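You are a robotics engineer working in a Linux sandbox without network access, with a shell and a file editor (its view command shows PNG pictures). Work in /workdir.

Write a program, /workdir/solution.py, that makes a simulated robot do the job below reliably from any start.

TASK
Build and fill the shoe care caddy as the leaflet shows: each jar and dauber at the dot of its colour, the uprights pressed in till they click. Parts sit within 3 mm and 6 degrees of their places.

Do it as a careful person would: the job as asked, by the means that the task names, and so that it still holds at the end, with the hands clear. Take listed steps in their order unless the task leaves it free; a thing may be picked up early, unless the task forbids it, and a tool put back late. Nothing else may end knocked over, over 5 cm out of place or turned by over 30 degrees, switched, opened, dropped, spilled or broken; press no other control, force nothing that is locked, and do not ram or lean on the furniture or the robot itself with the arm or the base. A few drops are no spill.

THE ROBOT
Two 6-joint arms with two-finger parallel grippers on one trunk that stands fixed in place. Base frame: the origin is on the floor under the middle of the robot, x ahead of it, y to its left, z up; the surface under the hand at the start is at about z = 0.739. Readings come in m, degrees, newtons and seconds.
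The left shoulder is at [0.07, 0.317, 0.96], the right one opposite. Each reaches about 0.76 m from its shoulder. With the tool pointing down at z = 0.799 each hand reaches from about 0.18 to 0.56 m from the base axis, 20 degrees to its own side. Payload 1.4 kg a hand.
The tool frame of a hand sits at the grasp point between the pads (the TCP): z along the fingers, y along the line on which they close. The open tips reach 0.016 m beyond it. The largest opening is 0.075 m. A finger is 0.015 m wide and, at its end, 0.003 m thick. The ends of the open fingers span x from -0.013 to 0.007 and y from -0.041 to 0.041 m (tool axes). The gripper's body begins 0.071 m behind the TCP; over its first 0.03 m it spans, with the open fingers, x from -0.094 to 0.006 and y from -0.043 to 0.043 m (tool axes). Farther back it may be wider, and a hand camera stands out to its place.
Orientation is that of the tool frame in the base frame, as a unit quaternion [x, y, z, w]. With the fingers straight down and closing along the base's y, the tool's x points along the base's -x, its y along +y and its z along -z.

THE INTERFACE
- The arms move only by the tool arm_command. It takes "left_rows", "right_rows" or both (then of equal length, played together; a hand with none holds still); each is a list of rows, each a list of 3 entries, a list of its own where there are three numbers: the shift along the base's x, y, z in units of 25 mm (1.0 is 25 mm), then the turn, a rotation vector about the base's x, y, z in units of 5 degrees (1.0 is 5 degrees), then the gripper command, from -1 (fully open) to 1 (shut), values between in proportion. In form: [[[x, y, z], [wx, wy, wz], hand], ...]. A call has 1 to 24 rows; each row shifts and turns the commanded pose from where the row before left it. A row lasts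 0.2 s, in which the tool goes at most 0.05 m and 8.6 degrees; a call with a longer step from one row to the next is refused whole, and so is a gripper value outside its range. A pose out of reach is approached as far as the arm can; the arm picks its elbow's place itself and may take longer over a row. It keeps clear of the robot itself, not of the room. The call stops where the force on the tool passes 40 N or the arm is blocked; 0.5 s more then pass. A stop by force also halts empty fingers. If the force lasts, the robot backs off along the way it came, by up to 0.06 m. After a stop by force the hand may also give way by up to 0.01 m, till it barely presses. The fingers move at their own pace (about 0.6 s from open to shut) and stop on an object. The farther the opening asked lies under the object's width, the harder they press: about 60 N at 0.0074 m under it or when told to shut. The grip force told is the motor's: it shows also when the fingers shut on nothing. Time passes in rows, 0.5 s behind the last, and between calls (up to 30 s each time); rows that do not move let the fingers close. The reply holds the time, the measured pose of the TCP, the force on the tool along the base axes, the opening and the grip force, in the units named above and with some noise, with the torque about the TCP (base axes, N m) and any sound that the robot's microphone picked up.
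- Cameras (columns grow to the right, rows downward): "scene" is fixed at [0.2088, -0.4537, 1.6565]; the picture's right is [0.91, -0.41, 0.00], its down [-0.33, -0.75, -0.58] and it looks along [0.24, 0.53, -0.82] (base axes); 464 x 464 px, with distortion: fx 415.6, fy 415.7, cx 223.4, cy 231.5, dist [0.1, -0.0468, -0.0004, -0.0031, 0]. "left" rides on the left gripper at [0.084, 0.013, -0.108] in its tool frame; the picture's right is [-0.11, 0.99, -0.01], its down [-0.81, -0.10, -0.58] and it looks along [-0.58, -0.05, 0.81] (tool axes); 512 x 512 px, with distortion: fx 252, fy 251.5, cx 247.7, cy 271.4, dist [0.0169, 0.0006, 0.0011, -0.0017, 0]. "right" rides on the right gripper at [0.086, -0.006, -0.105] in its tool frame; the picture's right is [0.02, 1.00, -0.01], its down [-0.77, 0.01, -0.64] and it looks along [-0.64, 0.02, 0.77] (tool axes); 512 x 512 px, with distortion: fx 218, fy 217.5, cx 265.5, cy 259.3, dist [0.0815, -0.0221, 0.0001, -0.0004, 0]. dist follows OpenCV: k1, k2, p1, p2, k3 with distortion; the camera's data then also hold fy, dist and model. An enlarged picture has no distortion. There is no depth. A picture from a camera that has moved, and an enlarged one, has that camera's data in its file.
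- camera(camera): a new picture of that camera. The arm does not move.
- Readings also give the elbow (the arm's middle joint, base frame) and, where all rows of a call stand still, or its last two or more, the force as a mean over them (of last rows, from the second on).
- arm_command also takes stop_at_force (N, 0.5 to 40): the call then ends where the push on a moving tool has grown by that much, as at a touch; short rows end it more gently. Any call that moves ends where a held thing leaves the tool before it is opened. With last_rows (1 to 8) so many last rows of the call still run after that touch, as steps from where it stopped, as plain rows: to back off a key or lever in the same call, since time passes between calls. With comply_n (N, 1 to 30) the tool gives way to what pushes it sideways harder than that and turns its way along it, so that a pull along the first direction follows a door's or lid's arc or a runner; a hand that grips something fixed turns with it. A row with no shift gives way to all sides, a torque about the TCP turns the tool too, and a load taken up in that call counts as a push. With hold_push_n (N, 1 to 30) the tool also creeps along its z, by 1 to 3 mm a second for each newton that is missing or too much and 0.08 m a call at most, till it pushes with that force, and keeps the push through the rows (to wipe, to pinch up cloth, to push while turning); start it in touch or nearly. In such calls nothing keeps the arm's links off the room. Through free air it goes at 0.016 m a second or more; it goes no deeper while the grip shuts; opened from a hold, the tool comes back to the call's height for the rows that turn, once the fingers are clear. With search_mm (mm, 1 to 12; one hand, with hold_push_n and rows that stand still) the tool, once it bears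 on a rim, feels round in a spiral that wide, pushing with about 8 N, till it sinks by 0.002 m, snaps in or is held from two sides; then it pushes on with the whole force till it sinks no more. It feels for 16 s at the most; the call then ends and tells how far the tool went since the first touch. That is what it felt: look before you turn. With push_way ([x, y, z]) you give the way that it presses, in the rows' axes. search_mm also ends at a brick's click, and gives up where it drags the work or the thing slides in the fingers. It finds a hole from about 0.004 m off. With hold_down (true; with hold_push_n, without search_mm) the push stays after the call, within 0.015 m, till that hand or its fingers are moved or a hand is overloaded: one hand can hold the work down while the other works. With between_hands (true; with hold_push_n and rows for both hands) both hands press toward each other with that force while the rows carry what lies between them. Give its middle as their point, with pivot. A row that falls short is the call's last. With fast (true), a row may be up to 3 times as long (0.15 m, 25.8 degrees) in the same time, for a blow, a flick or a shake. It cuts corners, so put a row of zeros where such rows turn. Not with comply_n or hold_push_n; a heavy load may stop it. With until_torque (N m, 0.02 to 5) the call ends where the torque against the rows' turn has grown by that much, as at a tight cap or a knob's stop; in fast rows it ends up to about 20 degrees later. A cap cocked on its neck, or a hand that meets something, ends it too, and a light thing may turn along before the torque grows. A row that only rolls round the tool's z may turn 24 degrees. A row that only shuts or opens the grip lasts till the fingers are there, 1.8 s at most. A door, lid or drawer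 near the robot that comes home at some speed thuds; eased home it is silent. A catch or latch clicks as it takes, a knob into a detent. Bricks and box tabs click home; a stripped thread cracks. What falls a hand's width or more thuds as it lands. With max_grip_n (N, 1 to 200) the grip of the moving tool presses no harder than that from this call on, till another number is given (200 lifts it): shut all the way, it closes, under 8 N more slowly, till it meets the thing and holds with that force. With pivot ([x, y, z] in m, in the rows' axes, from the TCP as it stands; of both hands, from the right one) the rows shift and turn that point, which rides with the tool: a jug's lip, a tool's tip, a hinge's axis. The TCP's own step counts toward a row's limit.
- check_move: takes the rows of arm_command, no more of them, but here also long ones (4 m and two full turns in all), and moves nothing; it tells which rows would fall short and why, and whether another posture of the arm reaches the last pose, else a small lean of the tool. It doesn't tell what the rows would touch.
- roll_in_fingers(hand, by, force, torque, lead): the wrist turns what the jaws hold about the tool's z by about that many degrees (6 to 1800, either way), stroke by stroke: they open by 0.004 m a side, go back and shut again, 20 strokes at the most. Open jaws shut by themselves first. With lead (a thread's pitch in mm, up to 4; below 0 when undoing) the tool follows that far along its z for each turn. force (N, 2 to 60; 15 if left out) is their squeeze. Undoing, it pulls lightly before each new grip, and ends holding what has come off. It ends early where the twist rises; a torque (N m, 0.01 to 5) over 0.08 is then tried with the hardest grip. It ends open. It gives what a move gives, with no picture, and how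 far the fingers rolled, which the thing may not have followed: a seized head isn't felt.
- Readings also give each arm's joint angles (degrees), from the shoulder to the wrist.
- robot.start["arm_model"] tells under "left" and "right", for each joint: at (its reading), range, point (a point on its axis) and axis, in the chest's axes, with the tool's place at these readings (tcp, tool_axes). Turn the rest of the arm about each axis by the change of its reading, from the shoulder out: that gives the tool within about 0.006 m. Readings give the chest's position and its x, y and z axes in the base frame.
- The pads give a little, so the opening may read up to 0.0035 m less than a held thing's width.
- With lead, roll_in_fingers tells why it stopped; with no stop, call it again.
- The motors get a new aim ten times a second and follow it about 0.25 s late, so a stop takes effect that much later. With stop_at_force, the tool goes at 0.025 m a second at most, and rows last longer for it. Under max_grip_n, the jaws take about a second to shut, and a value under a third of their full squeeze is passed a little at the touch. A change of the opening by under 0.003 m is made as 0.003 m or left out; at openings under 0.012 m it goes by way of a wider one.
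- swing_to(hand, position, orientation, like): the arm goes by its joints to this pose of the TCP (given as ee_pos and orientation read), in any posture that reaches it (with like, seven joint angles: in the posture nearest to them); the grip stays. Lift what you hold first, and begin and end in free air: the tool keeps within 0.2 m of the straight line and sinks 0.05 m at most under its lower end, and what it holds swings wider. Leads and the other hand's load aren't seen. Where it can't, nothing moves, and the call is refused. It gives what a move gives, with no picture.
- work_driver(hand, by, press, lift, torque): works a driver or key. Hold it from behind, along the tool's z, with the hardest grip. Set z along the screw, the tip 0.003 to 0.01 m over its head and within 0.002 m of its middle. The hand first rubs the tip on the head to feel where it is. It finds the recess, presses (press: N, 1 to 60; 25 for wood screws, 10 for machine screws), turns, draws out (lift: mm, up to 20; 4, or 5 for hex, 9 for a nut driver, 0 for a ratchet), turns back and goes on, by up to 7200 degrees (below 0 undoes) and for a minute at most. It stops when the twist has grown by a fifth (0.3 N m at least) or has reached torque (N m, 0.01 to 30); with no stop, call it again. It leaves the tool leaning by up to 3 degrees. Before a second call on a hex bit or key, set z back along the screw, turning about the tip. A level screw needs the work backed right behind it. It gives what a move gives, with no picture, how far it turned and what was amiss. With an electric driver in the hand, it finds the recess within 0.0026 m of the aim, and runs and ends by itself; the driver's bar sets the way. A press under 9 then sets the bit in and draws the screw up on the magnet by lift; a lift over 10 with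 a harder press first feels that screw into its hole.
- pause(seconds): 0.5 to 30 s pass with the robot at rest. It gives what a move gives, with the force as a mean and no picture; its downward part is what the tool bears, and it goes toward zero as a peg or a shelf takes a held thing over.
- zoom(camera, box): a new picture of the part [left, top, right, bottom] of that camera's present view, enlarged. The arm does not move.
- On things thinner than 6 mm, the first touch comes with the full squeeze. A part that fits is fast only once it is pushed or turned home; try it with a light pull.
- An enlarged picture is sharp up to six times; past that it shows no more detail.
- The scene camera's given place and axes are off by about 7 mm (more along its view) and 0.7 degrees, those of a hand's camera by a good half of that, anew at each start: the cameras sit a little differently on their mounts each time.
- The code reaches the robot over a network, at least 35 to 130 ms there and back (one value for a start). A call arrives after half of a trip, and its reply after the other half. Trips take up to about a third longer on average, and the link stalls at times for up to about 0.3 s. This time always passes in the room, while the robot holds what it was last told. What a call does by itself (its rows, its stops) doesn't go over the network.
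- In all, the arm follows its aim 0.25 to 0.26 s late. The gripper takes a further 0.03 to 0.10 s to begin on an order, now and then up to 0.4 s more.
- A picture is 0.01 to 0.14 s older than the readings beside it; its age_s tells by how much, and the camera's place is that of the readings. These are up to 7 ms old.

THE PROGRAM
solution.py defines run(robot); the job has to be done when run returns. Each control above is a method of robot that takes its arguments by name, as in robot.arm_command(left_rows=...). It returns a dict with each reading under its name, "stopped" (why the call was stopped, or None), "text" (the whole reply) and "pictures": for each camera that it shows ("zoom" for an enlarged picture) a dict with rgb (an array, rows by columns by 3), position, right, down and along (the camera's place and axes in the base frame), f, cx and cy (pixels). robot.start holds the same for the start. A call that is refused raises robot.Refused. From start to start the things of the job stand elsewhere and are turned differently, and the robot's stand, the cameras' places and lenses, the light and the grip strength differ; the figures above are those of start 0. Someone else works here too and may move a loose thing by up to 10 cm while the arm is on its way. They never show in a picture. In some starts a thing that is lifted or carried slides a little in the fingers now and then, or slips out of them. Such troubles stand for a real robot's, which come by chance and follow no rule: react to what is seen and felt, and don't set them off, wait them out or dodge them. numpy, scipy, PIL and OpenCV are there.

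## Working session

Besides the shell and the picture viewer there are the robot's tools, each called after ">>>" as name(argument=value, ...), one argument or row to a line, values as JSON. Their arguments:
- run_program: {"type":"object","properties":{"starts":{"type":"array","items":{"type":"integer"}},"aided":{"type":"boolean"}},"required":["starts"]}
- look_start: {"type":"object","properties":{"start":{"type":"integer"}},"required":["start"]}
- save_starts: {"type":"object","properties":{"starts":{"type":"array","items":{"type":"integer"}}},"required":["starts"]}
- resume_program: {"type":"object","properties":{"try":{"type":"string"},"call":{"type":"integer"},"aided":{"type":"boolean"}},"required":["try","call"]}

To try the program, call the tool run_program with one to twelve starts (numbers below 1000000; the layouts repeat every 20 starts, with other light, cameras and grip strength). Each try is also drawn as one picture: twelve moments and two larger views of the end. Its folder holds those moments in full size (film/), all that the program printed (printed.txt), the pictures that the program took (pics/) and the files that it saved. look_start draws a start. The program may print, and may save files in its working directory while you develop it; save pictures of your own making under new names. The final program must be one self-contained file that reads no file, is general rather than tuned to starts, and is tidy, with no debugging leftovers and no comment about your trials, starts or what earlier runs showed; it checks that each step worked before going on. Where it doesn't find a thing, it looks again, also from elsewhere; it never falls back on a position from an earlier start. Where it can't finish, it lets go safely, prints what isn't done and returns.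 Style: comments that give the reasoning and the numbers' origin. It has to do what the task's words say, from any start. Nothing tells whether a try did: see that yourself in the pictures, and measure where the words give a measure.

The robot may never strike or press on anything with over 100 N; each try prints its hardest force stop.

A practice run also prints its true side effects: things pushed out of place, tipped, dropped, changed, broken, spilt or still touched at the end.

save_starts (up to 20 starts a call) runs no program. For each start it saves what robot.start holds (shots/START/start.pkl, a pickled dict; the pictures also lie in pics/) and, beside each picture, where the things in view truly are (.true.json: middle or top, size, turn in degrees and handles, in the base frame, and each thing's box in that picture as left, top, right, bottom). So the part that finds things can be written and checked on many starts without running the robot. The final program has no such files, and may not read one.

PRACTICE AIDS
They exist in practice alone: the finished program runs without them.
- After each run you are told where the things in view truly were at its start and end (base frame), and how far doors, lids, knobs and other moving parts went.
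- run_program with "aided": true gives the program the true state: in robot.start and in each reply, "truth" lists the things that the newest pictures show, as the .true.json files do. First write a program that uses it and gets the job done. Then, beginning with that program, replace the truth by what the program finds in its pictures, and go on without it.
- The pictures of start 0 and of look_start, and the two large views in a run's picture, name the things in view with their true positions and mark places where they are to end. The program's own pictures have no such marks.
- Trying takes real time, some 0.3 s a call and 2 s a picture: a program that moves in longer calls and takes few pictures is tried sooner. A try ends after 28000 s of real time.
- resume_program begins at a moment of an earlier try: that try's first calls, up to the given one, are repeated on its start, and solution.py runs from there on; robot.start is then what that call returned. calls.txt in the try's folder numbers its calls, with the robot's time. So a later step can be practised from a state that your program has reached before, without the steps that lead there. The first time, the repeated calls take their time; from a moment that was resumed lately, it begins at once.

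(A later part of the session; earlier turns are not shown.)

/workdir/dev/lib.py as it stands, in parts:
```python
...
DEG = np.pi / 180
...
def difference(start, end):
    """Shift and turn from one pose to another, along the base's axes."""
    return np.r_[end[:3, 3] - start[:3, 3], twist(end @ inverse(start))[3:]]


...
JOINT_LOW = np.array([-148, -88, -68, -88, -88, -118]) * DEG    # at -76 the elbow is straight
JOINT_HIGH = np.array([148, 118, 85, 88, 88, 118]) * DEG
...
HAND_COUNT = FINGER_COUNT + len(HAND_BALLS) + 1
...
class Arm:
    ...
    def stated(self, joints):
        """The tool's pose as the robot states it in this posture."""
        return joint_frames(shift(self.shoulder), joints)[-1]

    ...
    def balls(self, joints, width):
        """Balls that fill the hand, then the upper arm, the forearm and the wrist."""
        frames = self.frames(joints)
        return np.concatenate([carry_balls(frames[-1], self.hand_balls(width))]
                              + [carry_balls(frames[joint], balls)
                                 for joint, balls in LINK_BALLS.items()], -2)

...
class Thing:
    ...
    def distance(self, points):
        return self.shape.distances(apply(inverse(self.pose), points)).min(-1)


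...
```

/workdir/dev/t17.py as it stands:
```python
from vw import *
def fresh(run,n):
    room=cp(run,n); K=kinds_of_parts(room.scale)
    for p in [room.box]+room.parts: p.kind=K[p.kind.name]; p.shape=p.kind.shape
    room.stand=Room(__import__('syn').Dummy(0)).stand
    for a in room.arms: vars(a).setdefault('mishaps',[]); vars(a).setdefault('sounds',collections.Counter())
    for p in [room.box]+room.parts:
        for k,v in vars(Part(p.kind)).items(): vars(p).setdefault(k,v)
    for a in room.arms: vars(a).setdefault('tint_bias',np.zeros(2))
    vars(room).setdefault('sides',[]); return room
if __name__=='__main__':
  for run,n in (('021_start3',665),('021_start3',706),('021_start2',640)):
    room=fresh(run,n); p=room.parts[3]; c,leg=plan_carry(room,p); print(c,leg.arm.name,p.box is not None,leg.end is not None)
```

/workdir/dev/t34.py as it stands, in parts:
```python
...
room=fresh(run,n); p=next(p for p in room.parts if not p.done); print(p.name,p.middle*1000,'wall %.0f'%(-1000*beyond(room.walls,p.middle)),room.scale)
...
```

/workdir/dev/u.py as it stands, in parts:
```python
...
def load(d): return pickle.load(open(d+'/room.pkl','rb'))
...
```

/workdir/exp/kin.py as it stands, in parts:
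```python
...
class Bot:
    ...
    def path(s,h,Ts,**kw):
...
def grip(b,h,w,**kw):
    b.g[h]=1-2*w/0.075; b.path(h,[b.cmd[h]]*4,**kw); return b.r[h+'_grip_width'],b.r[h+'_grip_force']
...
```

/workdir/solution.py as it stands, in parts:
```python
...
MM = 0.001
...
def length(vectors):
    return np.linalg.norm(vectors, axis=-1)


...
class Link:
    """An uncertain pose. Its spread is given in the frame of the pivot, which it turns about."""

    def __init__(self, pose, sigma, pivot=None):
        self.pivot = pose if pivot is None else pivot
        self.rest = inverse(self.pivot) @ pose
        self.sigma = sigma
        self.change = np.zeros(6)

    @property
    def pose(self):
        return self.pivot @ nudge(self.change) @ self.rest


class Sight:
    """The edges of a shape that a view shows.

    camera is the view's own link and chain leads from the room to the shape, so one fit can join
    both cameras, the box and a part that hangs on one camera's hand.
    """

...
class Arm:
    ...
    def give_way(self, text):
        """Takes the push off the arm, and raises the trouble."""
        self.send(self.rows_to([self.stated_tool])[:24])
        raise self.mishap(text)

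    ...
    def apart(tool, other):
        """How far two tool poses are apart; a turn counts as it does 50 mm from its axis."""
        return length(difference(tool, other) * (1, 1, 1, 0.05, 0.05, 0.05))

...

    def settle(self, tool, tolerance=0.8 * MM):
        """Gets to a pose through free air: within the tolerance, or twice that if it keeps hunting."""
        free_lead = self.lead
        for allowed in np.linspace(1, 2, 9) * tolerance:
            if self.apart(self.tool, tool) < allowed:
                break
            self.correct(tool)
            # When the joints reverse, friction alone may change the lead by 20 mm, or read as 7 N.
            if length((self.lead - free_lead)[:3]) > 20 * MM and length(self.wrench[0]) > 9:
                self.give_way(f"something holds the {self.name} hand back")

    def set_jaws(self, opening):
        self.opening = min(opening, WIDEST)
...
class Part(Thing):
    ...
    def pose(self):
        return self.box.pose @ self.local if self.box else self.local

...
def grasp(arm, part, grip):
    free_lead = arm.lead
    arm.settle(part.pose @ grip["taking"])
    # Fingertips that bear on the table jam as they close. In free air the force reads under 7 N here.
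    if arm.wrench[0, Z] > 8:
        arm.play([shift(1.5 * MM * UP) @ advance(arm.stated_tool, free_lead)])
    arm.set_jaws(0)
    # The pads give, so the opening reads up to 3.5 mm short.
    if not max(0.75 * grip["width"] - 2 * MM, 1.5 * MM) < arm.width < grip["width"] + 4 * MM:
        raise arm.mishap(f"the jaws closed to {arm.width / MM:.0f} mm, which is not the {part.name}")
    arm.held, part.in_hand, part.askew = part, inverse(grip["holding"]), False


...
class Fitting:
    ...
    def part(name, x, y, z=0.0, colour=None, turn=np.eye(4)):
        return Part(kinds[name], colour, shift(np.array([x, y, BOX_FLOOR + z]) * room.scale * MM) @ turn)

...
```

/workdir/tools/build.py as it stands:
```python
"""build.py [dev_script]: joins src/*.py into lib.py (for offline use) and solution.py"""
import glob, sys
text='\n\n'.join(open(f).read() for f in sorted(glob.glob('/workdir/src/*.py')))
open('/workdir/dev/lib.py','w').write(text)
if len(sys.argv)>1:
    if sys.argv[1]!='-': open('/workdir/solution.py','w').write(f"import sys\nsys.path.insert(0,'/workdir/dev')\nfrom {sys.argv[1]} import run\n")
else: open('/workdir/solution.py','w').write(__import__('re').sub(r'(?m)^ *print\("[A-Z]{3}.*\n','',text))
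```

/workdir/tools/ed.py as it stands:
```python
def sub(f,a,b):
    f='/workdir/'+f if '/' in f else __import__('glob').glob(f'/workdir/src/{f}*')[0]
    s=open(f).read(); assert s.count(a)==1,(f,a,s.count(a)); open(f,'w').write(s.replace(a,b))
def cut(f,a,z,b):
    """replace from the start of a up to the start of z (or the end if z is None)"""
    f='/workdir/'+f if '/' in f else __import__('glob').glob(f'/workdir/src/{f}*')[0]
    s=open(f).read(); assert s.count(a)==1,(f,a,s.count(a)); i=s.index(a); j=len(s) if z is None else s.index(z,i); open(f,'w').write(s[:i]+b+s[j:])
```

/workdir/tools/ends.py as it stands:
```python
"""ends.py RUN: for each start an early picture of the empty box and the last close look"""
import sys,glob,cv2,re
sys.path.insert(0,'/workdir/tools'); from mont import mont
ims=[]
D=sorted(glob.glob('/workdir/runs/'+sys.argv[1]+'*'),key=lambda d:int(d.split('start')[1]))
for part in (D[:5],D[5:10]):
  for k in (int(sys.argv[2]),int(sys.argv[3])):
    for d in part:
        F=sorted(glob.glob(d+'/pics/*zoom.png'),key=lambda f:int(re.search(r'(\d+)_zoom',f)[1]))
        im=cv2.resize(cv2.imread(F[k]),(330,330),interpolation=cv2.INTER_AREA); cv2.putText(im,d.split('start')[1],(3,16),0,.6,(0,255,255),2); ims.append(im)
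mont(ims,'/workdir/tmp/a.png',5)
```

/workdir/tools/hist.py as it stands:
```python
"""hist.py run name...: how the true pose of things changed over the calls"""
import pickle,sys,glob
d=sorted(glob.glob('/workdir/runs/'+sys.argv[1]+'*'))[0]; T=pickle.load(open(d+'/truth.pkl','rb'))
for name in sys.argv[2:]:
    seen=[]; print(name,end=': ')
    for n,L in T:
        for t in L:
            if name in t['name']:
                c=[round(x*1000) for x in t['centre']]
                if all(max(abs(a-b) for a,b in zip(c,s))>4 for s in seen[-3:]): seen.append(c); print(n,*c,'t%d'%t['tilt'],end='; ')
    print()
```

View /workdir/runs/049_start118/film.png

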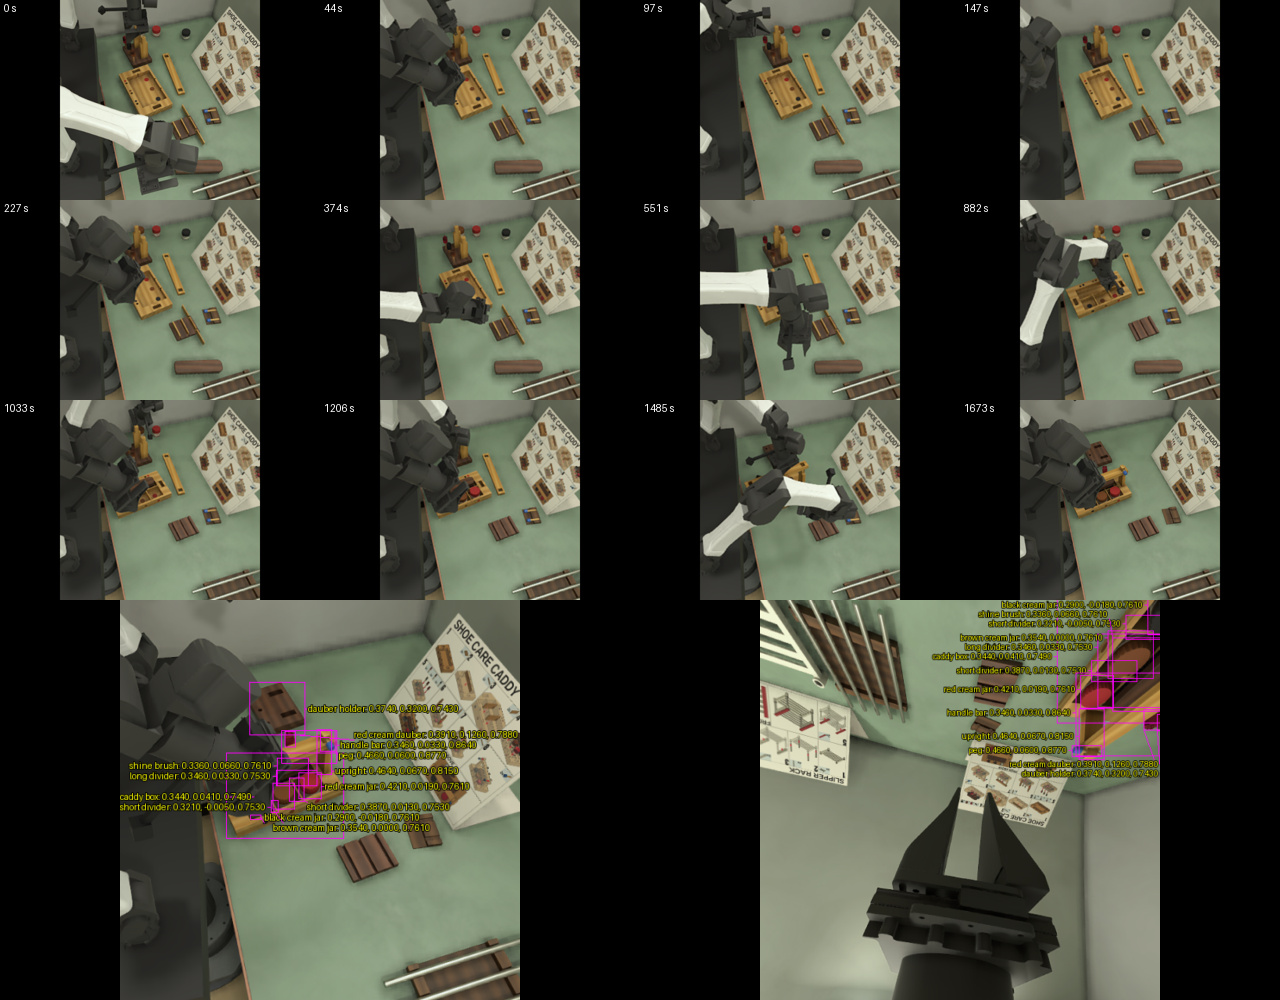

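```bash
cd /workdir && tools/Z 049_start118 1020 1129; L=$(ls runs/049_start118/pics/*zoom.png | sed 's/.*\///; s/_.*//' | sort -n | tail -8 | tr '\n' ' '); tools/P 049_start118 0.5 4 $L; cp tmp/a.png tmp/b.png; python tools/ends.py 049 1 -1
```

```text
...1081'.1084'.1087'.1090'.1093'.1096'.1099'.1102'.1105'.1108'...1113'...1119.............1133'....1139'.1142'.1145'.1148'.1151'.1154'.1157'.1160'.1163'...1168'..1172'...1178'..1182'..1186'..
```

View /workdir/tmp/b.png

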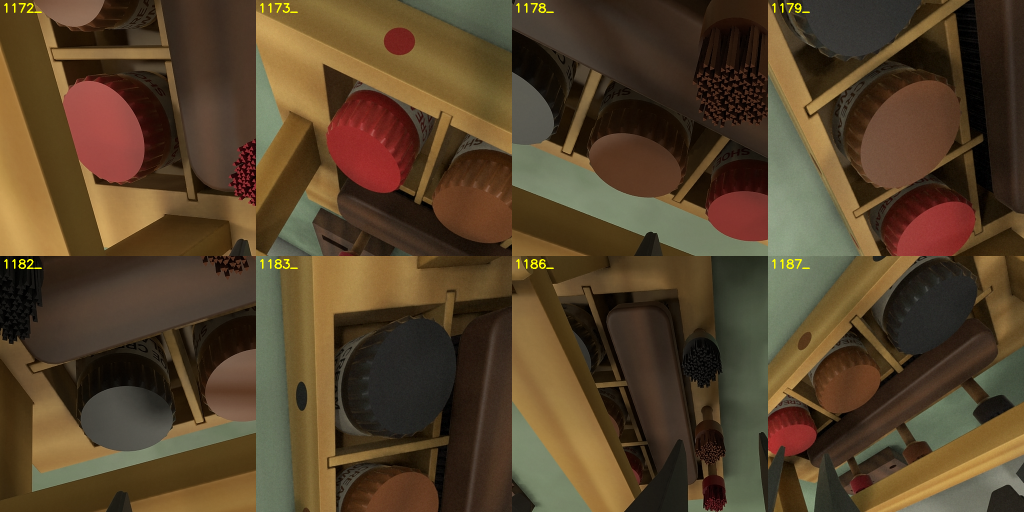

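View /workdir/tmp/a.png

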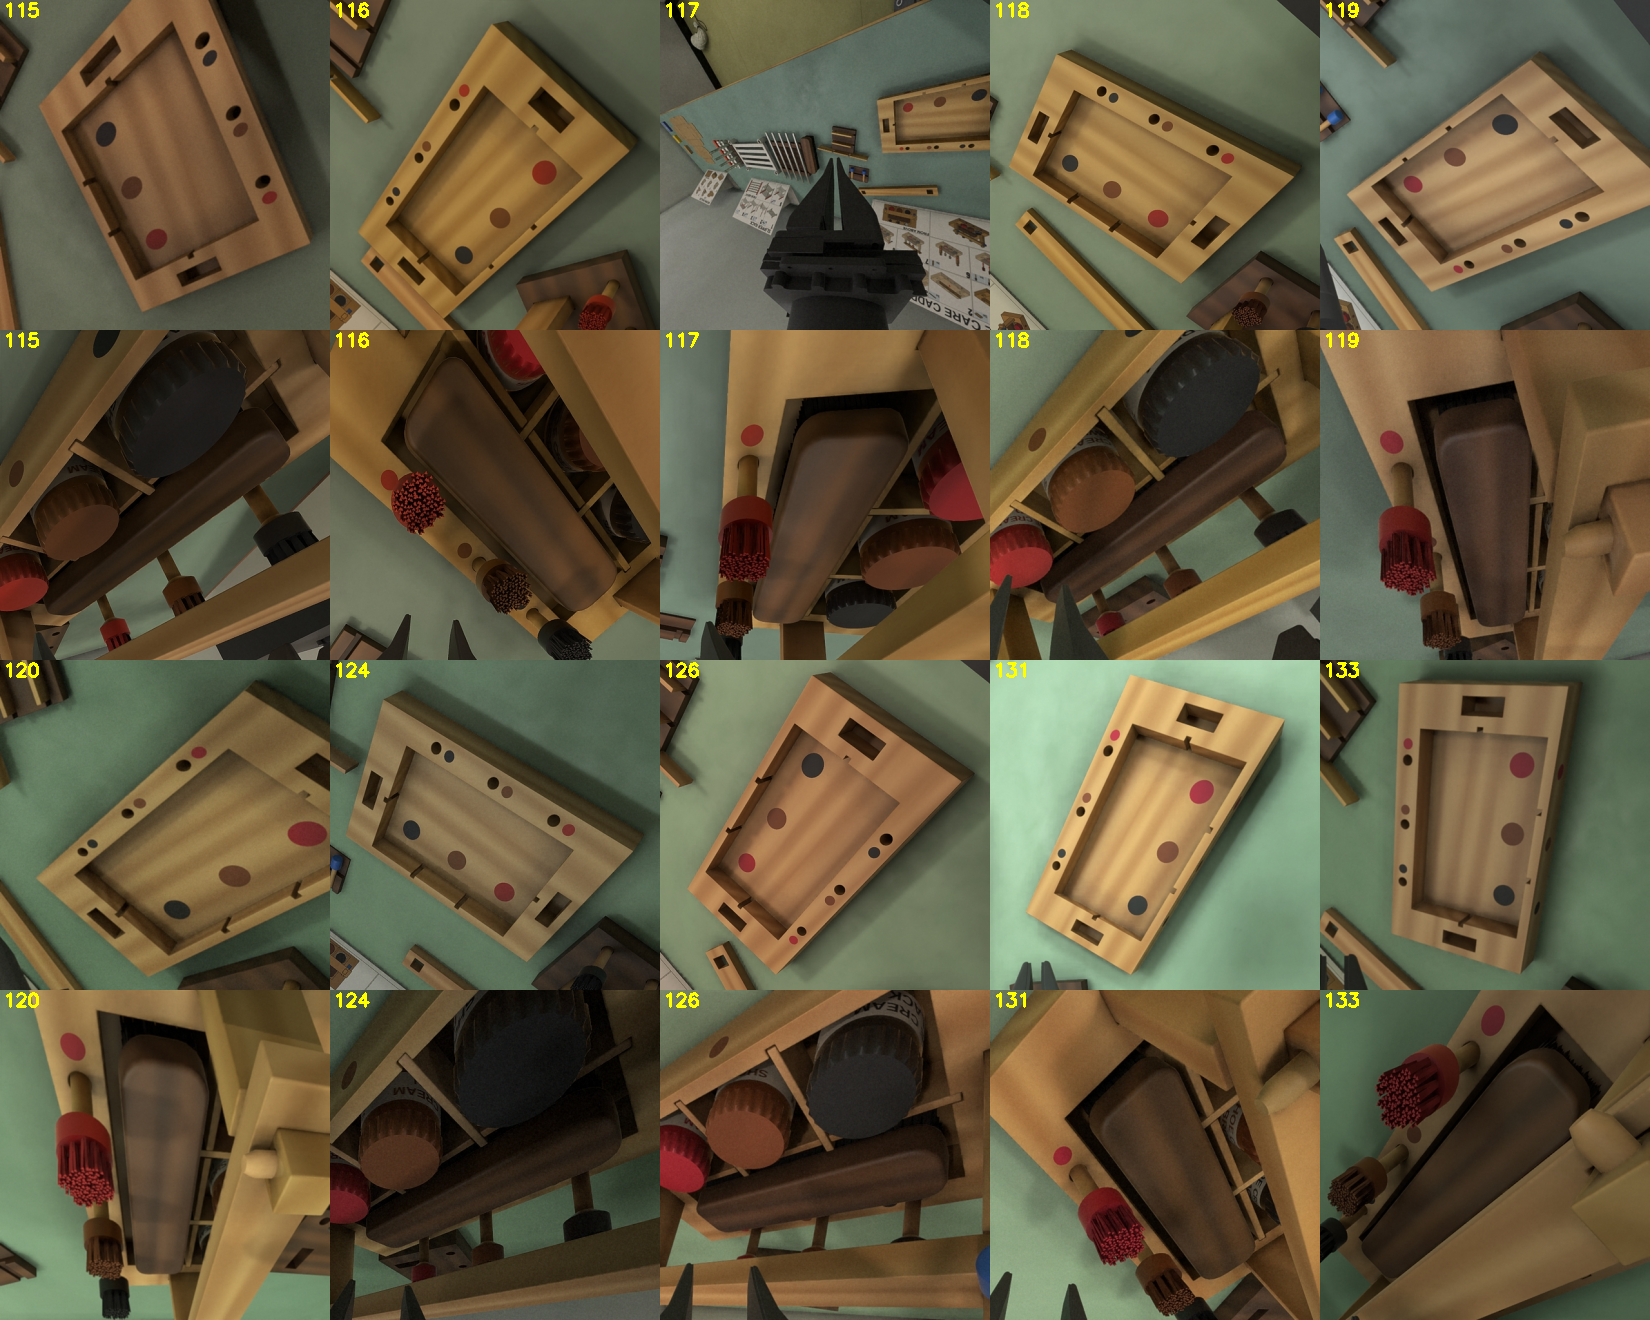

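```bash
cd /workdir && tools/P 049_start118 0.6 4 1113 1114 1168 1169; tools/Z 049_start120 100 1224; echo; tools/Z 049_start117 100 1264
```

```text
..125'.128'..133'.136'.139'..144'..149..153..157..160.163.165..169..172..176..179..183.185.187..191.193.195.198.200..203..207..210..214.216.218.221.223..226.229..232.234..238....................260'....266'......275'.278'.281'.284'.287'.290'.293'.296'.299'...304'..309.................328'....334'.....341'.344'.347'.350'.353'.356'.359'.362'...368'..372....................394'..398'.401'.404'.407'.410'.413'.416'.419'...424'..429.................447'.....455'......463'.....470'..474'...479...............496'..500'.....507'...513'..517'..521...............538'..542'..546'..550'..554'...559..............575'.578'.581'..585'..589'...594...................615'......623'.626'.629'.632'.635'.638'.641'.644'.647'.650'.654'..658'....664'.667'.670'.673'.676'.679'.682'.685'.688'...693'.....700............714'....720'.723'.726'.729'.732'.735'.738'.741'.744'...749'...755................772'....778'....784'.787'.790'.793'.796'.799'.803'.806'...811'...816......................839'..843'....850'.....857'..861'.864'.867'.870'.873'.876'.879'.882'..886'..890'....896'...901'.....908'.911'.914'.917'.921'.924'.927'.930'.933'......941'...946.............960'..964'....970'....976'''.981'.984'.988'.991'.994'.997'.1000'.....1007'...1012......1019..1022.1024.................1043'..1047'...1052'.1055'.1058'.1061'.1064'.1067'.1070'.1073'.1076'.1079'.1082'...1087'..1091........................1117'...1122'.1125'.1128'.1131'.1134'.1137'.1140'.1143'.1146'...1151'....1157................1175'.1178'..1182'.1185'..1189'..1193'.1196'.1199'....1205.......................1230'..1234'..1238'.1241'.1244'.1247'.1250'.1253'.1256'.1259'.1262'...1267'..1271'..1275'..1279'..1283'..

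...127'.130'..135'..140'..145'..149'..154'.157'..162.164.167.169.171.174..177.179..183.185.187.190..193.195.198.200.202..205..209..212.214.217.219.221.223.226.228..231..235.237.240...................261.263..266.................285'..289'..293'.296'.299'.302'.305'.308'.312'.315'...320'....326...................347'.....354'.......364'.367'.370'.373'.376'.379'.382'.385'...390'....397...............413'..417'.........429'.....436'.439'.442'.445'.448'.451'.454'.457'.460'.463'.467'..471'...476'..480'.......489'..493'.496'.499'.502'.505'.508'.511'.514'...519'..524....................545'..550'.........561'...566'..570'..574'..578.................597'..601'......609'....615'..619'...625.............639'...644'..648'..652'..656'....663...................683'..687'..691'......699'..704'.....711.................729'..734'.737'.740'.743'.746'.749'.752'.755'.758'...763'....769.................788'.....795'....801'..805'......813'.816'.819'.822'.825'.828'.831'.834'...839'....845...............862'...867'......875'........885'.888'.891'.894'.897'.900'.903'.906'...911'...917................934'.....941'.........952'.955'....961'.964'.967'.970'.973'.976'.980'.983'......991'...996................1013'..1017'....1023'......1031'........1042'.1045'.1048'.1051'.1054'.1057'.1060'.1063'.1066'.....1073'....1079................1096'.1099'.1102'.1105'.1108'.1112'.1115'.1118'.1121'.1124'.1127'.1130'...1135'..1139......................1162'.1165'.1168'.1171'.1174'.1177'.1180'.1183'.1186'.1189'...1194'....1201...............1217'.1220'..1224'..1228'..1232'.1235'.1238'.1241'...1247.....................1269'..1273'.1276'.1279'.1282'.1285'.1288'.1291'.1294'.1297'...1302'....1308'....1315'..1319'..1323'..
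```

View /workdir/tmp/a.png

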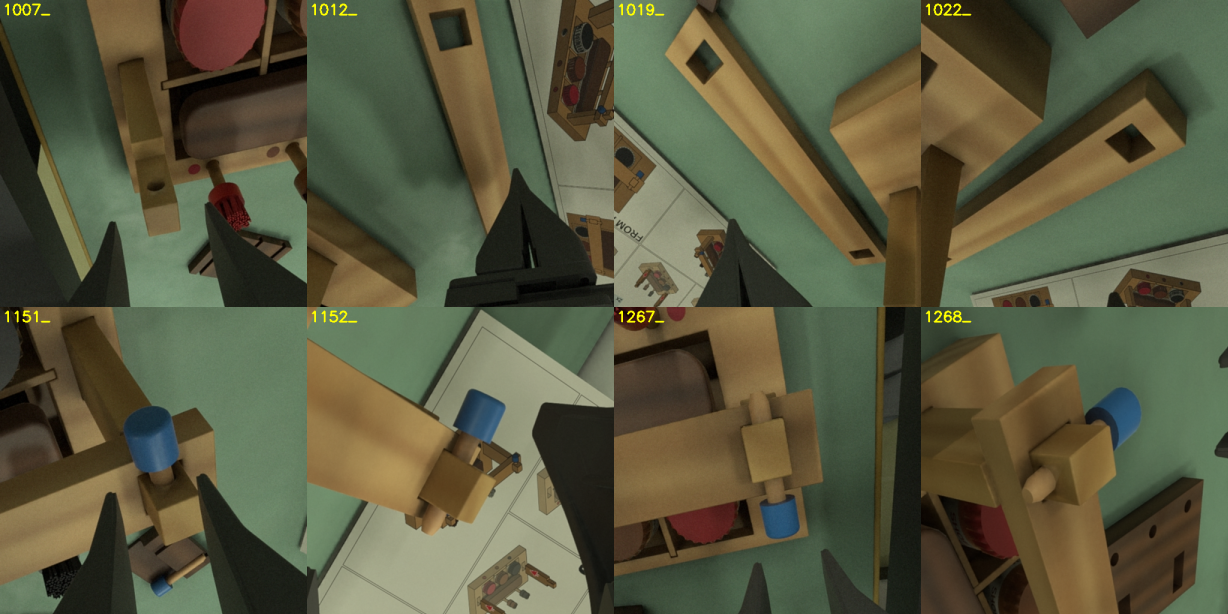

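```bash
cd /workdir && tools/P 049_start120 0.6 4 1007 1012 1019 1022 1151 1152 1267 1268; cp tmp/a.png tmp/b.png; tools/P 049_start117 0.6 4 240 261 263 f4; ls runs/049_start117/film runs/049_start120/film | tr '\n' ' '; sed -n 168,192p runs/049_start117/calls.txt | tr -s ' \n' ' '
```

```text
runs/049_start117/film: 00_0s.png 01_61s.png 02_104s.png 03_169s.png 04_253s.png 05_417s.png 06_614s.png 07_899s.png 08_1057s.png 09_1302s.png 10_1520s.png 11_1814s.png  runs/049_start120/film: 00_0s.png 01_59s.png 02_103s.png 03_172s.png 04_277s.png 05_389s.png 06_637s.png 07_831s.png 08_1029s.png 09_1268s.png 10_1479s.png 11_1732s.png 168 360.4 s arm_command 169 360.4 s zoom 170 366.2 s arm_command 171 367.2 s arm_command 172 367.3 s zoom 173 373.8 s arm_command 174 374.8 s arm_command 175 374.9 s zoom 176 380.8 s arm_command 177 382.4 s arm_command 178 382.5 s zoom 179 390.4 s arm_command 180 390.5 s zoom 181 394.6 s arm_command 182 394.6 s zoom 183 400.2 s arm_command 184 400.3 s zoom 185 404.6 s arm_command 186 404.6 s zoom 187 411.1 s arm_command 188 411.2 s zoom 189 416.6 s arm_command 190 416.7 s zoom 191 430.3 s arm_command 192 430.4 s zoom 
```

View /workdir/tmp/b.png

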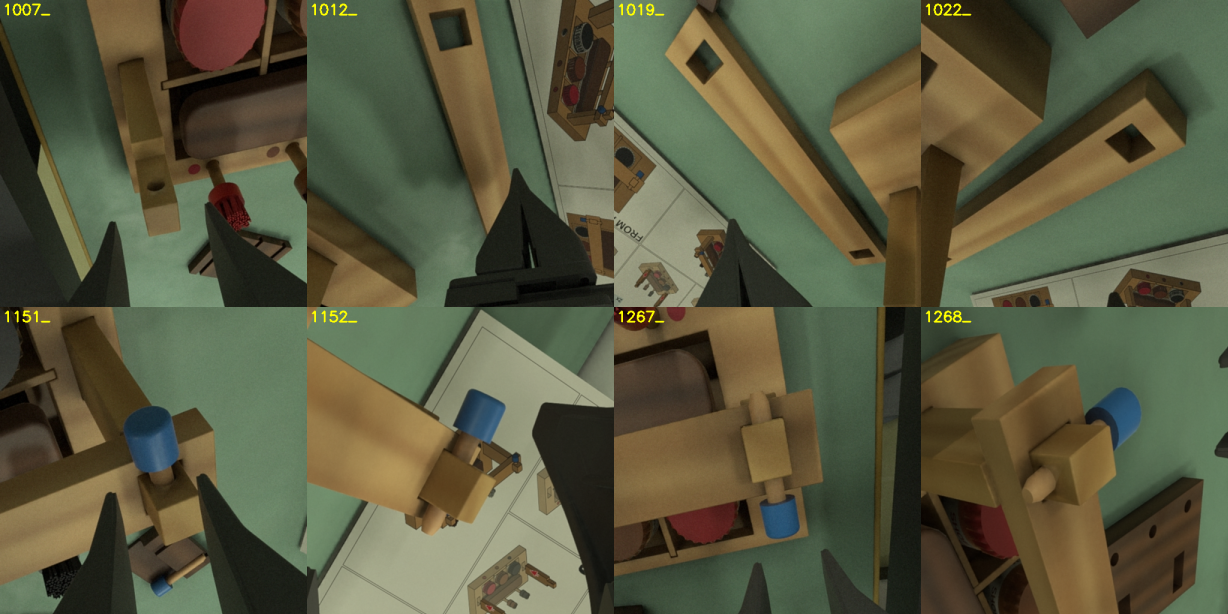

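View /workdir/tmp/a.png

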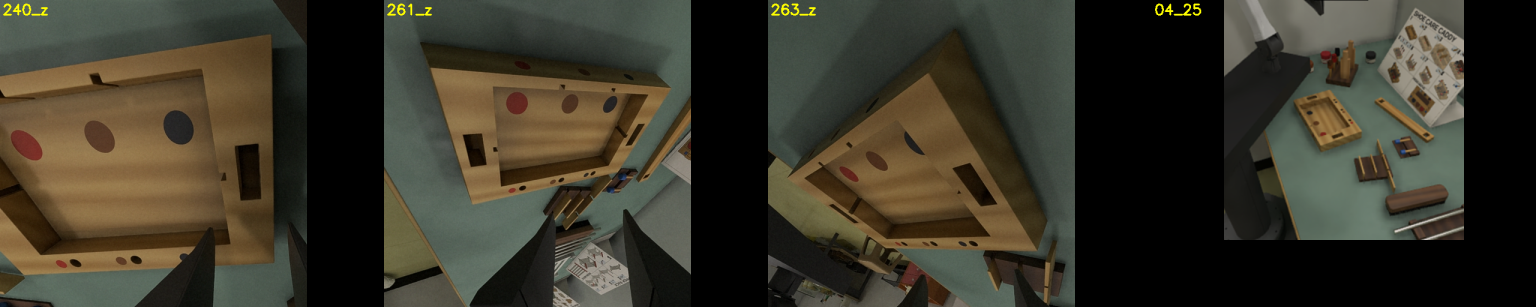

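```bash
cd /workdir; tools/P 049_start120 0.7 2 1157 1205; cp tmp/a.png tmp/b.png; tools/P 049_start117 0.7 2 1201 1247; python -c "
import cv2,numpy as np
cv2.imwrite('tmp/a.png',np.hstack([cv2.imread('tmp/b.png'),cv2.imread('tmp/a.png')]))"; python tools/build.py drv
```

```text
(no output)
```

View /workdir/tmp/a.png

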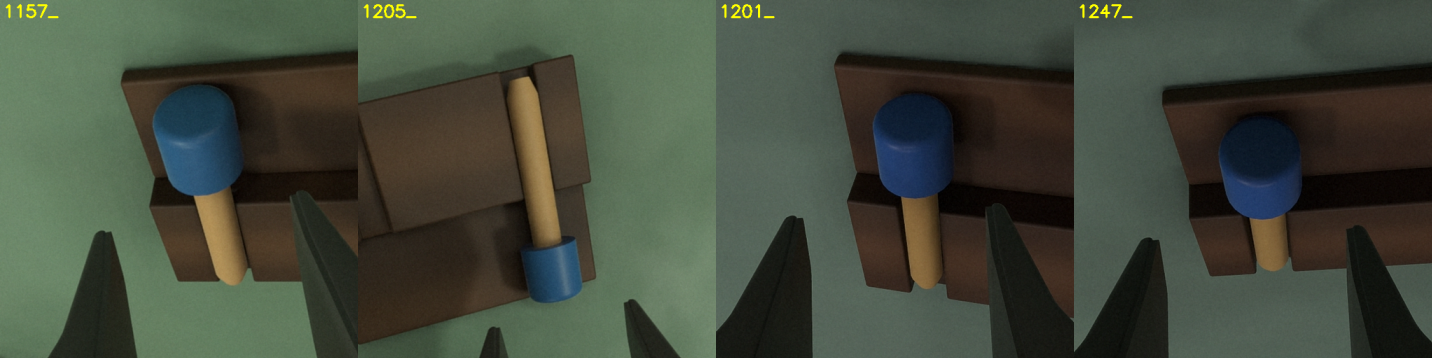

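>>> run_program(
  starts=[117,120,97],
  aided=true,
)

```text
start 117: the program ran to its end; ended at 1670 s after 1153 calls; force stops 0; side effects: none; picture: runs/050_start117/film.png
truly, at the start (base frame, m): caddy box middle [0.318, 0.213, 0.753], turned -44.0 degrees; long divider middle [0.581, 0.07, 0.754], turned -61.0 degrees; short divider middle [0.512, 0.032, 0.754], turned -151.0 degrees; short divider middle [0.547, 0.051, 0.754], turned -151.0 degrees; shine brush middle [0.695, -0.032, 0.757], turned 35.0 degrees; handle bar middle [0.589, 0.32, 0.743], turned -34.0 degrees; black cream jar middle [0.361, 0.689, 0.757], turned -127.0 degrees; black cream dauber middle [0.232, 0.579, 0.788], turned -28.0 degrees; brown cream jar middle [0.112, 0.512, 0.757], turned 85.0 degrees; brown cream dauber middle [0.238, 0.471, 0.788], turned 41.0 degrees; red cream jar middle [0.158, 0.616, 0.757], turned -40.0 degrees; red cream dauber middle [0.235, 0.525, 0.788], turned -88.0 degrees; peg middle [0.614, 0.199, 0.747], turned -57.0 degrees; peg middle [0.641, 0.158, 0.747], turned -57.0 degrees; upright middle [0.296, 0.573, 0.813], turned 94.0 degrees; upright middle [0.301, 0.485, 0.813], turned 96.0 degrees
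truly, at the end (base frame, m): caddy box middle [0.363, 0.13, 0.753], turned -133.0 degrees; long divider middle [0.357, 0.135, 0.756], turned 47.0 degrees; short divider middle [0.359, 0.179, 0.756], turned -133.0 degrees; short divider middle [0.313, 0.131, 0.756], turned -133.0 degrees; shine brush middle [0.381, 0.113, 0.765], turned 47.0 degrees; handle bar middle [0.357, 0.135, 0.864], turned 47.0 degrees; black cream jar middle [0.379, 0.206, 0.765], turned -141.0 degrees; black cream dauber middle [0.456, 0.132, 0.791], turned 79.0 degrees; brown cream jar middle [0.332, 0.158, 0.765], turned -168.0 degrees; brown cream dauber middle [0.411, 0.085, 0.791], turned -106.0 degrees; red cream jar middle [0.288, 0.108, 0.765], turned -98.0 degrees; red cream dauber middle [0.366, 0.036, 0.791], turned 5.0 degrees; peg middle [0.433, 0.226, 0.876], turned -131.0 degrees; peg middle [0.272, 0.052, 0.876], turned -133.0 degrees; upright middle [0.438, 0.222, 0.816], turned 47.0 degrees; upright middle [0.276, 0.048, 0.816], turned 47.0 degrees

start 120: the program ran to its end; ended at 1820 s after 1280 calls; force stops 0; side effects: none; picture: runs/050_start120/film.png
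truly, at the start (base frame, m): caddy box middle [0.378, 0.208, 0.758], turned -174.0 degrees; long divider middle [0.431, -0.074, 0.759], turned -118.0 degrees; short divider middle [0.348, -0.05, 0.759], turned 152.0 degrees; short divider middle [0.385, -0.069, 0.759], turned 152.0 degrees; shine brush middle [0.682, -0.233, 0.763], turned -178.0 degrees; handle bar middle [0.641, 0.178, 0.747], turned -98.0 degrees; black cream jar middle [0.569, 0.565, 0.763], turned 86.0 degrees; black cream dauber middle [0.406, 0.426, 0.796], turned -102.0 degrees; brown cream jar middle [0.615, 0.459, 0.763], turned -103.0 degrees; brown cream dauber middle [0.407, 0.484, 0.796], turned -92.0 degrees; red cream jar middle [0.282, 0.511, 0.763], turned -123.0 degrees; red cream dauber middle [0.405, 0.368, 0.796], turned 56.0 degrees; peg middle [0.55, 0.019, 0.752], turned -63.0 degrees; peg middle [0.572, -0.024, 0.752], turned -63.0 degrees; upright middle [0.476, 0.472, 0.824], turned -89.0 degrees; upright middle [0.474, 0.377, 0.824], turned -90.0 degrees
truly, at the end (base frame, m): caddy box middle [0.378, 0.208, 0.758], turned -174.0 degrees; long divider middle [0.377, 0.216, 0.762], turned -174.0 degrees; short divider middle [0.409, 0.251, 0.762], turned -174.0 degrees; short divider middle [0.338, 0.243, 0.762], turned -174.0 degrees; shine brush middle [0.379, 0.182, 0.771], turned -174.0 degrees; handle bar middle [0.377, 0.216, 0.878], turned 6.0 degrees; black cream jar middle [0.444, 0.258, 0.771], turned 122.0 degrees; black cream dauber middle [0.456, 0.145, 0.799], turned 129.0 degrees; brown cream jar middle [0.374, 0.252, 0.771], turned -68.0 degrees; brown cream dauber middle [0.386, 0.136, 0.799], turned 33.0 degrees; red cream jar middle [0.302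, 0.244, 0.771], turned 138.0 degrees; red cream dauber middle [0.315, 0.129, 0.799], turned -167.0 degrees; peg middle [0.504, 0.237, 0.891], turned -172.0 degrees; peg middle [0.249, 0.21, 0.891], turned -173.0 degrees; upright middle [0.25, 0.203, 0.827], turned -174.0 degrees; upright middle [0.504, 0.231, 0.827], turned -174.0 degrees

start 97: the program ran to its end; ended at 1696 s after 1165 calls; force stops 0; side effects: none; picture: runs/050_start97/film.png
truly, at the start (base frame, m): caddy box middle [0.318, 0.213, 0.753], turned -44.0 degrees; long divider middle [0.581, 0.07, 0.754], turned -61.0 degrees; short divider middle [0.512, 0.033, 0.754], turned -151.0 degrees; short divider middle [0.547, 0.051, 0.754], turned -151.0 degrees; shine brush middle [0.695, -0.032, 0.757], turned 35.0 degrees; handle bar middle [0.589, 0.32, 0.743], turned -34.0 degrees; black cream jar middle [0.361, 0.689, 0.757], turned -127.0 degrees; black cream dauber middle [0.231, 0.579, 0.788], turned -28.0 degrees; brown cream jar middle [0.112, 0.512, 0.757], turned 85.0 degrees; brown cream dauber middle [0.238, 0.471, 0.788], turned 41.0 degrees; red cream jar middle [0.158, 0.616, 0.757], turned -40.0 degrees; red cream dauber middle [0.235, 0.525, 0.788], turned -88.0 degrees; peg middle [0.614, 0.199, 0.747], turned -57.0 degrees; peg middle [0.641, 0.158, 0.747], turned -57.0 degrees; upright middle [0.296, 0.573, 0.813], turned 94.0 degrees; upright middle [0.301, 0.485, 0.813], turned 96.0 degrees
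truly, at the end (base frame, m): caddy box middle [0.361, 0.113, 0.753], turned -131.0 degrees; long divider middle [0.355, 0.118, 0.756], turned 49.0 degrees; short divider middle [0.355, 0.162, 0.756], turned -131.0 degrees; short divider middle [0.312, 0.112, 0.756], turned -131.0 degrees; shine brush middle [0.38, 0.098, 0.765], turned 49.0 degrees; handle bar middle [0.355, 0.119, 0.864], turned 49.0 degrees; black cream jar middle [0.376, 0.19, 0.765], turned -154.0 degrees; black cream dauber middle [0.454, 0.119, 0.791], turned 81.0 degrees; brown cream jar middle [0.33, 0.14, 0.765], turned -61.0 degrees; brown cream dauber middle [0.411, 0.07, 0.791], turned -104.0 degrees; red cream jar middle [0.288, 0.089, 0.765], turned -96.0 degrees; red cream dauber middle [0.368, 0.019, 0.791], turned 112.0 degrees; peg middle [0.428, 0.213, 0.876], turned -131.0 degrees; peg middle [0.273, 0.034, 0.876], turned -130.0 degrees; upright middle [0.277, 0.029, 0.816], turned 49.0 degrees; upright middle [0.433, 0.208, 0.816], turned 49.0 degrees
```

```bash
cd /workdir && cp tmp/solution_049.py solution.py; N=900 tools/L 050; cat dev/t34.py; grep -n "CHECKPOINT.*peg" runs/050*/log.txt | cut -c1-70; sed -n '/^FINGER_BALLS/,/^HAND_COUNT/p' src/40_arm.py; grep -n -B3 "^FINGER_BALLS" src/40_arm.py
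```

```text
050_start117 ................|394br R6.1 |1024pe L3.7 {Trouble: something holds the left hand back.} |1065pe L4.9 {The caddy is built and filled.}
lo0.8 br0.4 ba0.5 sh0.7 up1.2 pe1.7 sh0.9 up1.1 pe1.6 ja0.4 da1.5 ja1.5 da1.1 ja1.1 da0.7
050_start120 ...............|416br R3.8 {!! 428 row 5 (right hand): the held thing left the tool; the com} {right arm was stopped: row 5 (right hand): the held thing left t} .|465br R5.5 |985ba Linf {DRAW 998 l x42 el64 y0.4 (-53,4,24)} .|1004ba L2.3 {!! 1048 heard: pop, pop} |1121pe L2.5 {!! 1185 heard: pop} |1189pe L3.1 (SEATED 0.86 [-1.6 -0.1 0.5 -0.0.4 0.]) {The caddy is built and filled.}
lo0.5 br1.8 ba0.9 sh0.4 up1.3 pe0.8 sh0.6 up0.4 pe0.8 ja1.0 da1.3 ja0.9 da0.7 ja0.5 da0.6
050_start97 ...............(LAST LOOK 0.55 [-15.6 -1.1 0.7 0.2 -0.0.2]) {box is not where it was.} (bo41) ..|435br R6.2 .|626da L0.9 (SEATED 0.95 [-1.7 -0.3 -0.8 -0.2 -0.-0.]) |929ba L2.3 {!! 1000 heard: pop} |1079pe L3.3 (SEATED 0.91 [ 1.5 -0.4 0.4 -0.1 0.2 0.]) {The caddy is built and filled.}
lo0.7 br1.2 ba0.9 sh0.7 up1.1 pe1.5 sh0.7 up1.2 pe2.1 ja2.0 da1.0 ja0.7 da1.0 ja1.2 da0.4
from t32 import *
run,n,a,b=sys.argv[1],*map(int,sys.argv[2:5])
room=fresh(run,n); p=next(p for p in room.parts if not p.done); print(p.name,p.middle*1000,'wall %.0f'%(-1000*beyond(room.walls,p.middle)),room.scale)
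for m in pickle.load(open(f'/workdir/runs/{run}/moves.pkl','rb')):
    if a<=m[0]<=b:
        arm=room.arms[m[1]=='right']; B=arm.balls(m[5],m[8]); t=min(room.things([p]),key=lambda t:(t.distance(B[:,:3])-B[:,3]).min()); D=t.distance(B[:,:3])-B[:,3]; T=arm.frames(m[5])[-1]
        print(m[0],m[1][0],m[2],'q',*(m[5]/DEG).astype(int),'lead',*((m[3]-m[4])/DEG).round().astype(int),'F%.0f'%length(np.array(m[6])),'w%.1f'%(m[8]*1000),t.name,'%.0f'%(D.min()*1000),D.argmin()-HAND_COUNT,'tcp',*(T[:3,3]*1000).astype(int),'in tool',*(place(inverse(T),p.middle)*1000).astype(int))
runs/050_start117/log.txt:204:CHECKPOINT 966 peg cpu 242
runs/050_start117/log.txt:218:CHECKPOINT 1024 peg cpu 245
runs/050_start117/log.txt:222:CHECKPOINT 1065 peg cpu 257
runs/050_start120/log.txt:241:CHECKPOINT 1121 peg cpu 284
runs/050_start120/log.txt:259:CHECKPOINT 1189 peg cpu 288
runs/050_start97/log.txt:213:CHECKPOINT 1007 peg cpu 292
runs/050_start97/log.txt:229:CHECKPOINT 1079 peg cpu 297
FINGER_BALLS = finger_balls()
# The gripper's body as the robot's description gives it, its motor and the camera's stalk.
HAND_BALLS = np.vstack([grid((-80, -56, -32, -8), (-28, 0, 28), [-80], [20]),
                        grid([-44], [0], (-112, -140, -166), [35]),
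                        grid((10, 30, 50, 70), [0], [-120], [9])]) * MM
# By the joint whose frame they ride on: upper arm, forearm, wrist motor.
LINK_BALLS = {1: grid([0], [0], (50, 105, 160, 215, 264), [48]) * MM,
              2: np.array([(50, 0, 50, 48), (100, 0, 60, 44), (150, 0, 60, 44), (200, 0, 60, 44),
                           (245, 0, 60, 46)]) * MM,
              3: np.array([(30, 0, 35, 42), (74, 0, 62, 42)]) * MM}
FINGER_COUNT = 2 * len(FINGER_BALLS)
HAND_COUNT = FINGER_COUNT + len(HAND_BALLS) + 1
29-                                          int((6.5 - back) / max(thick, 6.5)) + 1)]) * MM
30-
31-
32:FINGER_BALLS = finger_balls()
```

```bash
cd /workdir/dev && python t34.py 050_start117 1024 1026 1044; cat > t79.py <<'E'
from t17 import *
np.set_printoptions(precision=1,suppress=True,linewidth=200)
run='050_start117'; room=fresh(run,1024); p=next(p for p in room.parts if not p.done)
print(JOINT_LOW/DEG,JOINT_HIGH/DEG)
for m in pickle.load(open(f'/workdir/runs/{run}/moves.pkl','rb')):
    if 1028<=m[0]<=1042:
        arm=room.arms[m[1]=='right']; B=arm.balls(m[5],m[8]); S=room.stand.distance(B[:,:3])-B[:,3]; S[HAND_COUNT:HAND_COUNT+3]=9
        print(m[0],'lead',(m[3]-m[4])/DEG,difference(arm.stated(m[4]),arm.stated(m[3]))[:3]*1000,'F',np.array(m[6]),'stand %d'%(S.min()*1000))
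E
python t79.py; python ../tools/hist.py 050_start117 "black cream dauber" | tail -c 300
```

```text
peg [651.51 159.64 743.81] wall 256 0.982884220648888
1026 l 24 q -12 60 -32 39 4 -52 lead -1 1 -2 1 0 -1 F7 w30.1 black dauber 17 -1 tcp 607 155 793 in tool -18 -6 63
1027 l 3 q -13 61 -34 40 4 -53 lead -1 1 -2 1 1 -1 F2 w30.1 black dauber 19 -1 tcp 609 148 794 in tool -20 0 63
1029 l 4 q -13 66 -39 40 5 -53 lead -1 1 -1 0 1 -1 F2 w30.1 black dauber 19 -1 tcp 619 150 770 in tool -19 -2 38
1030 l 3 q -13 68 -39 38 5 -53 lead -1 1 -1 0 1 -1 F6 w30.1 black dauber 23 -1 tcp 624 149 762 in tool -19 -1 28
1031 l 3 q -13 70 -42 39 5 -53 lead 0 1 -1 0 0 -1 F4 w30.3 black dauber 26 -1 tcp 628 149 758 in tool -17 0 23
1032 l 3 q -13 69 -41 38 5 -53 lead 0 2 -1 0 0 0 F6 w30.1 black dauber 26 -1 tcp 628 148 758 in tool -17 0 23
1033 l 3 q -12 70 -43 39 5 -52 lead 0 2 0 0 0 -1 F4 w30.1 black dauber 27 -1 tcp 629 148 758 in tool -17 0 23
1034 l 3 q -12 70 -42 39 4 -52 lead 0 2 0 -1 1 -1 F9 w30.1 black dauber 26 -1 tcp 628 149 757 in tool -18 0 21
1036 l 1 q -12 69 -40 37 4 -52 lead 0 1 -2 2 1 0 F2 w38.1 black dauber 26 -1 tcp 630 148 760 in tool -16 2 23
1037 l 6 q -12 60 -31 38 4 -52 lead -1 0 -1 1 1 -1 F7 w38.1 black dauber 15 -1 tcp 606 154 790 in tool -19 -6 61
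1038 l 19 q -8 -22 2 72 0 1 lead -1 0 0 0 0 -1 F3 w38.1 box 215 0 tcp 304 264 1135 in tool -12 -46 531
1039 l 24 q -64 -8 7 77 30 106 lead 0 2 -3 1 0 0 F2 w38.1 upright 198 -50 tcp 290 81 1103 in tool 99 -71 500
1042 l 11 q -19 -12 7 82 24 111 lead -1 1 -2 1 0 -2 F3 w38.1 upright 196 -50 tcp 351 302 1101 in tool -89 289 382
[-148.  -88.  -68.  -88.  -88. -118.] [148. 118.  85.  88.  88. 118.]
1029 lead [-0.59  0.65 -1.08 -0.08  0.51 -0.79] [ 2.85 -5.59 -0.27] F [-1.5  1.  -1.1] stand 96
1030 lead [-0.52  0.52 -0.94  0.23  0.54 -0.7 ] [ 1.47 -4.45 -0.21] F [ 6.2 -0.9 -0.8] stand 98
1031 lead [-0.38  0.92 -0.63 -0.14  0.38 -0.57] [ 0.03 -3.13 -5.45] F [-3.2  0.7  2.8] stand 100
1032 lead [-0.26  1.8  -1.31  0.44  0.22 -0.43] [ -1.82  -1.81 -10.99] F [ 2.4 -0.4  5. ] stand 100
1033 lead [-0.24  1.77 -0.15 -0.46  0.38 -0.61] [ -3.86  -0.78 -16.03] F [0.2 0.1 4.1] stand 101
1034 lead [-0.32  2.03  0.23 -0.66  0.84 -0.8 ] [ -5.8    0.14 -20.47] F [-1.9  0.   8.8] stand 100
1036 lead [-0.09  0.94 -1.61  1.73  0.65 -0.33] [-1.6  1.2 -2.7] F [ 1.1 -1.2  0.7] stand 99
1037 lead [-0.54 -0.19 -1.1   1.    0.77 -0.67] [ 1.72 -3.8   6.5 ] F [ 7.  -1.6 -2.1] stand 86
1038 lead [-1.31 -0.04 -0.37  0.08  0.46 -1.  ] [-0.76 -4.87  2.09] F [ 1.4 -1.7  2.2] stand 118
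1039 lead [-0.4   1.91 -2.61  1.45  0.07 -0.18] [ 0.94 -6.3   3.46] F [ 0.6 -1.2  1.7] stand 82
1042 lead [-1.25  1.14 -1.7   1.37 -0.02 -1.84] [ 0.44 -5.9   2.41] F [-1.   1.  -2.9] stand 121
black cream dauber: 1 232 579 788 t0; 579 232 579 800 t1; 580 232 579 813 t1; 581 233 580 833 t1; 582 286 449 983 t5; 583 399 308 999 t9; 584 455 142 842 t1; 586 460 138 838 t1; 589 458 133 824 t1; 593 457 132 819 t1; 598 457 133 810 t1; 601 456 133 804 t1; 607 457 133 796 t1; 610 457 133 791 t1; 
```

```bash
cd /workdir && cat > tmp/e.py <<'E'
import sys; sys.path.insert(0,'tools')
from ed import *
sub('40','''    def settle(self, tool, tolerance=0.8 * MM):
        """Gets to a pose through free air: within the tolerance, or twice that if it keeps hunting."""
''','''    @property
    def has_landed(self):
        """Whether the hand bears on something under it. Near the table, friction reads as under 7 N."""
        return self.wrench[0, Z] > 8

    def settle(self, tool, tolerance=0.8 * MM, landing=0.0):
        """Gets to a pose through free air: within the tolerance, or twice that if it keeps hunting.

        It is no trouble if the hand lands on something within the given distance of the pose.
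        """
''')
sub('40','''length(self.wrench[0]) > 9:
                self.give_way(''','''length(self.wrench[0]) > 9:
                if self.has_landed and self.apart(self.tool, tool) < landing:
                    break
                self.give_way(''')
sub('70','''    arm.settle(part.pose @ grip["taking"])
    # Fingertips that bear on the table jam as they close. In free air the force reads under 7 N here.
    if arm.wrench[0, Z] > 8:
''','''    # A low grip leaves the tips a millimetre over the table or the rack, less than a stretched arm may
    # be off. Tips that bear on it would jam as they close, so they are raised a little first.
    arm.settle(part.pose @ grip["taking"], landing=6 * MM)
    if arm.has_landed:
''')
E
python tmp/e.py && python tools/build.py && awk 'length>110' solution.py | wc -l; python -c "import solution"; md5sum solution.py; rm -rf src_051 __pycache__; cp -r src src_051; cp solution.py tmp/solution_051.py
```

```text
0
672d2cf8a1c9f05bef07310e5f7fe9d1  solution.py
```

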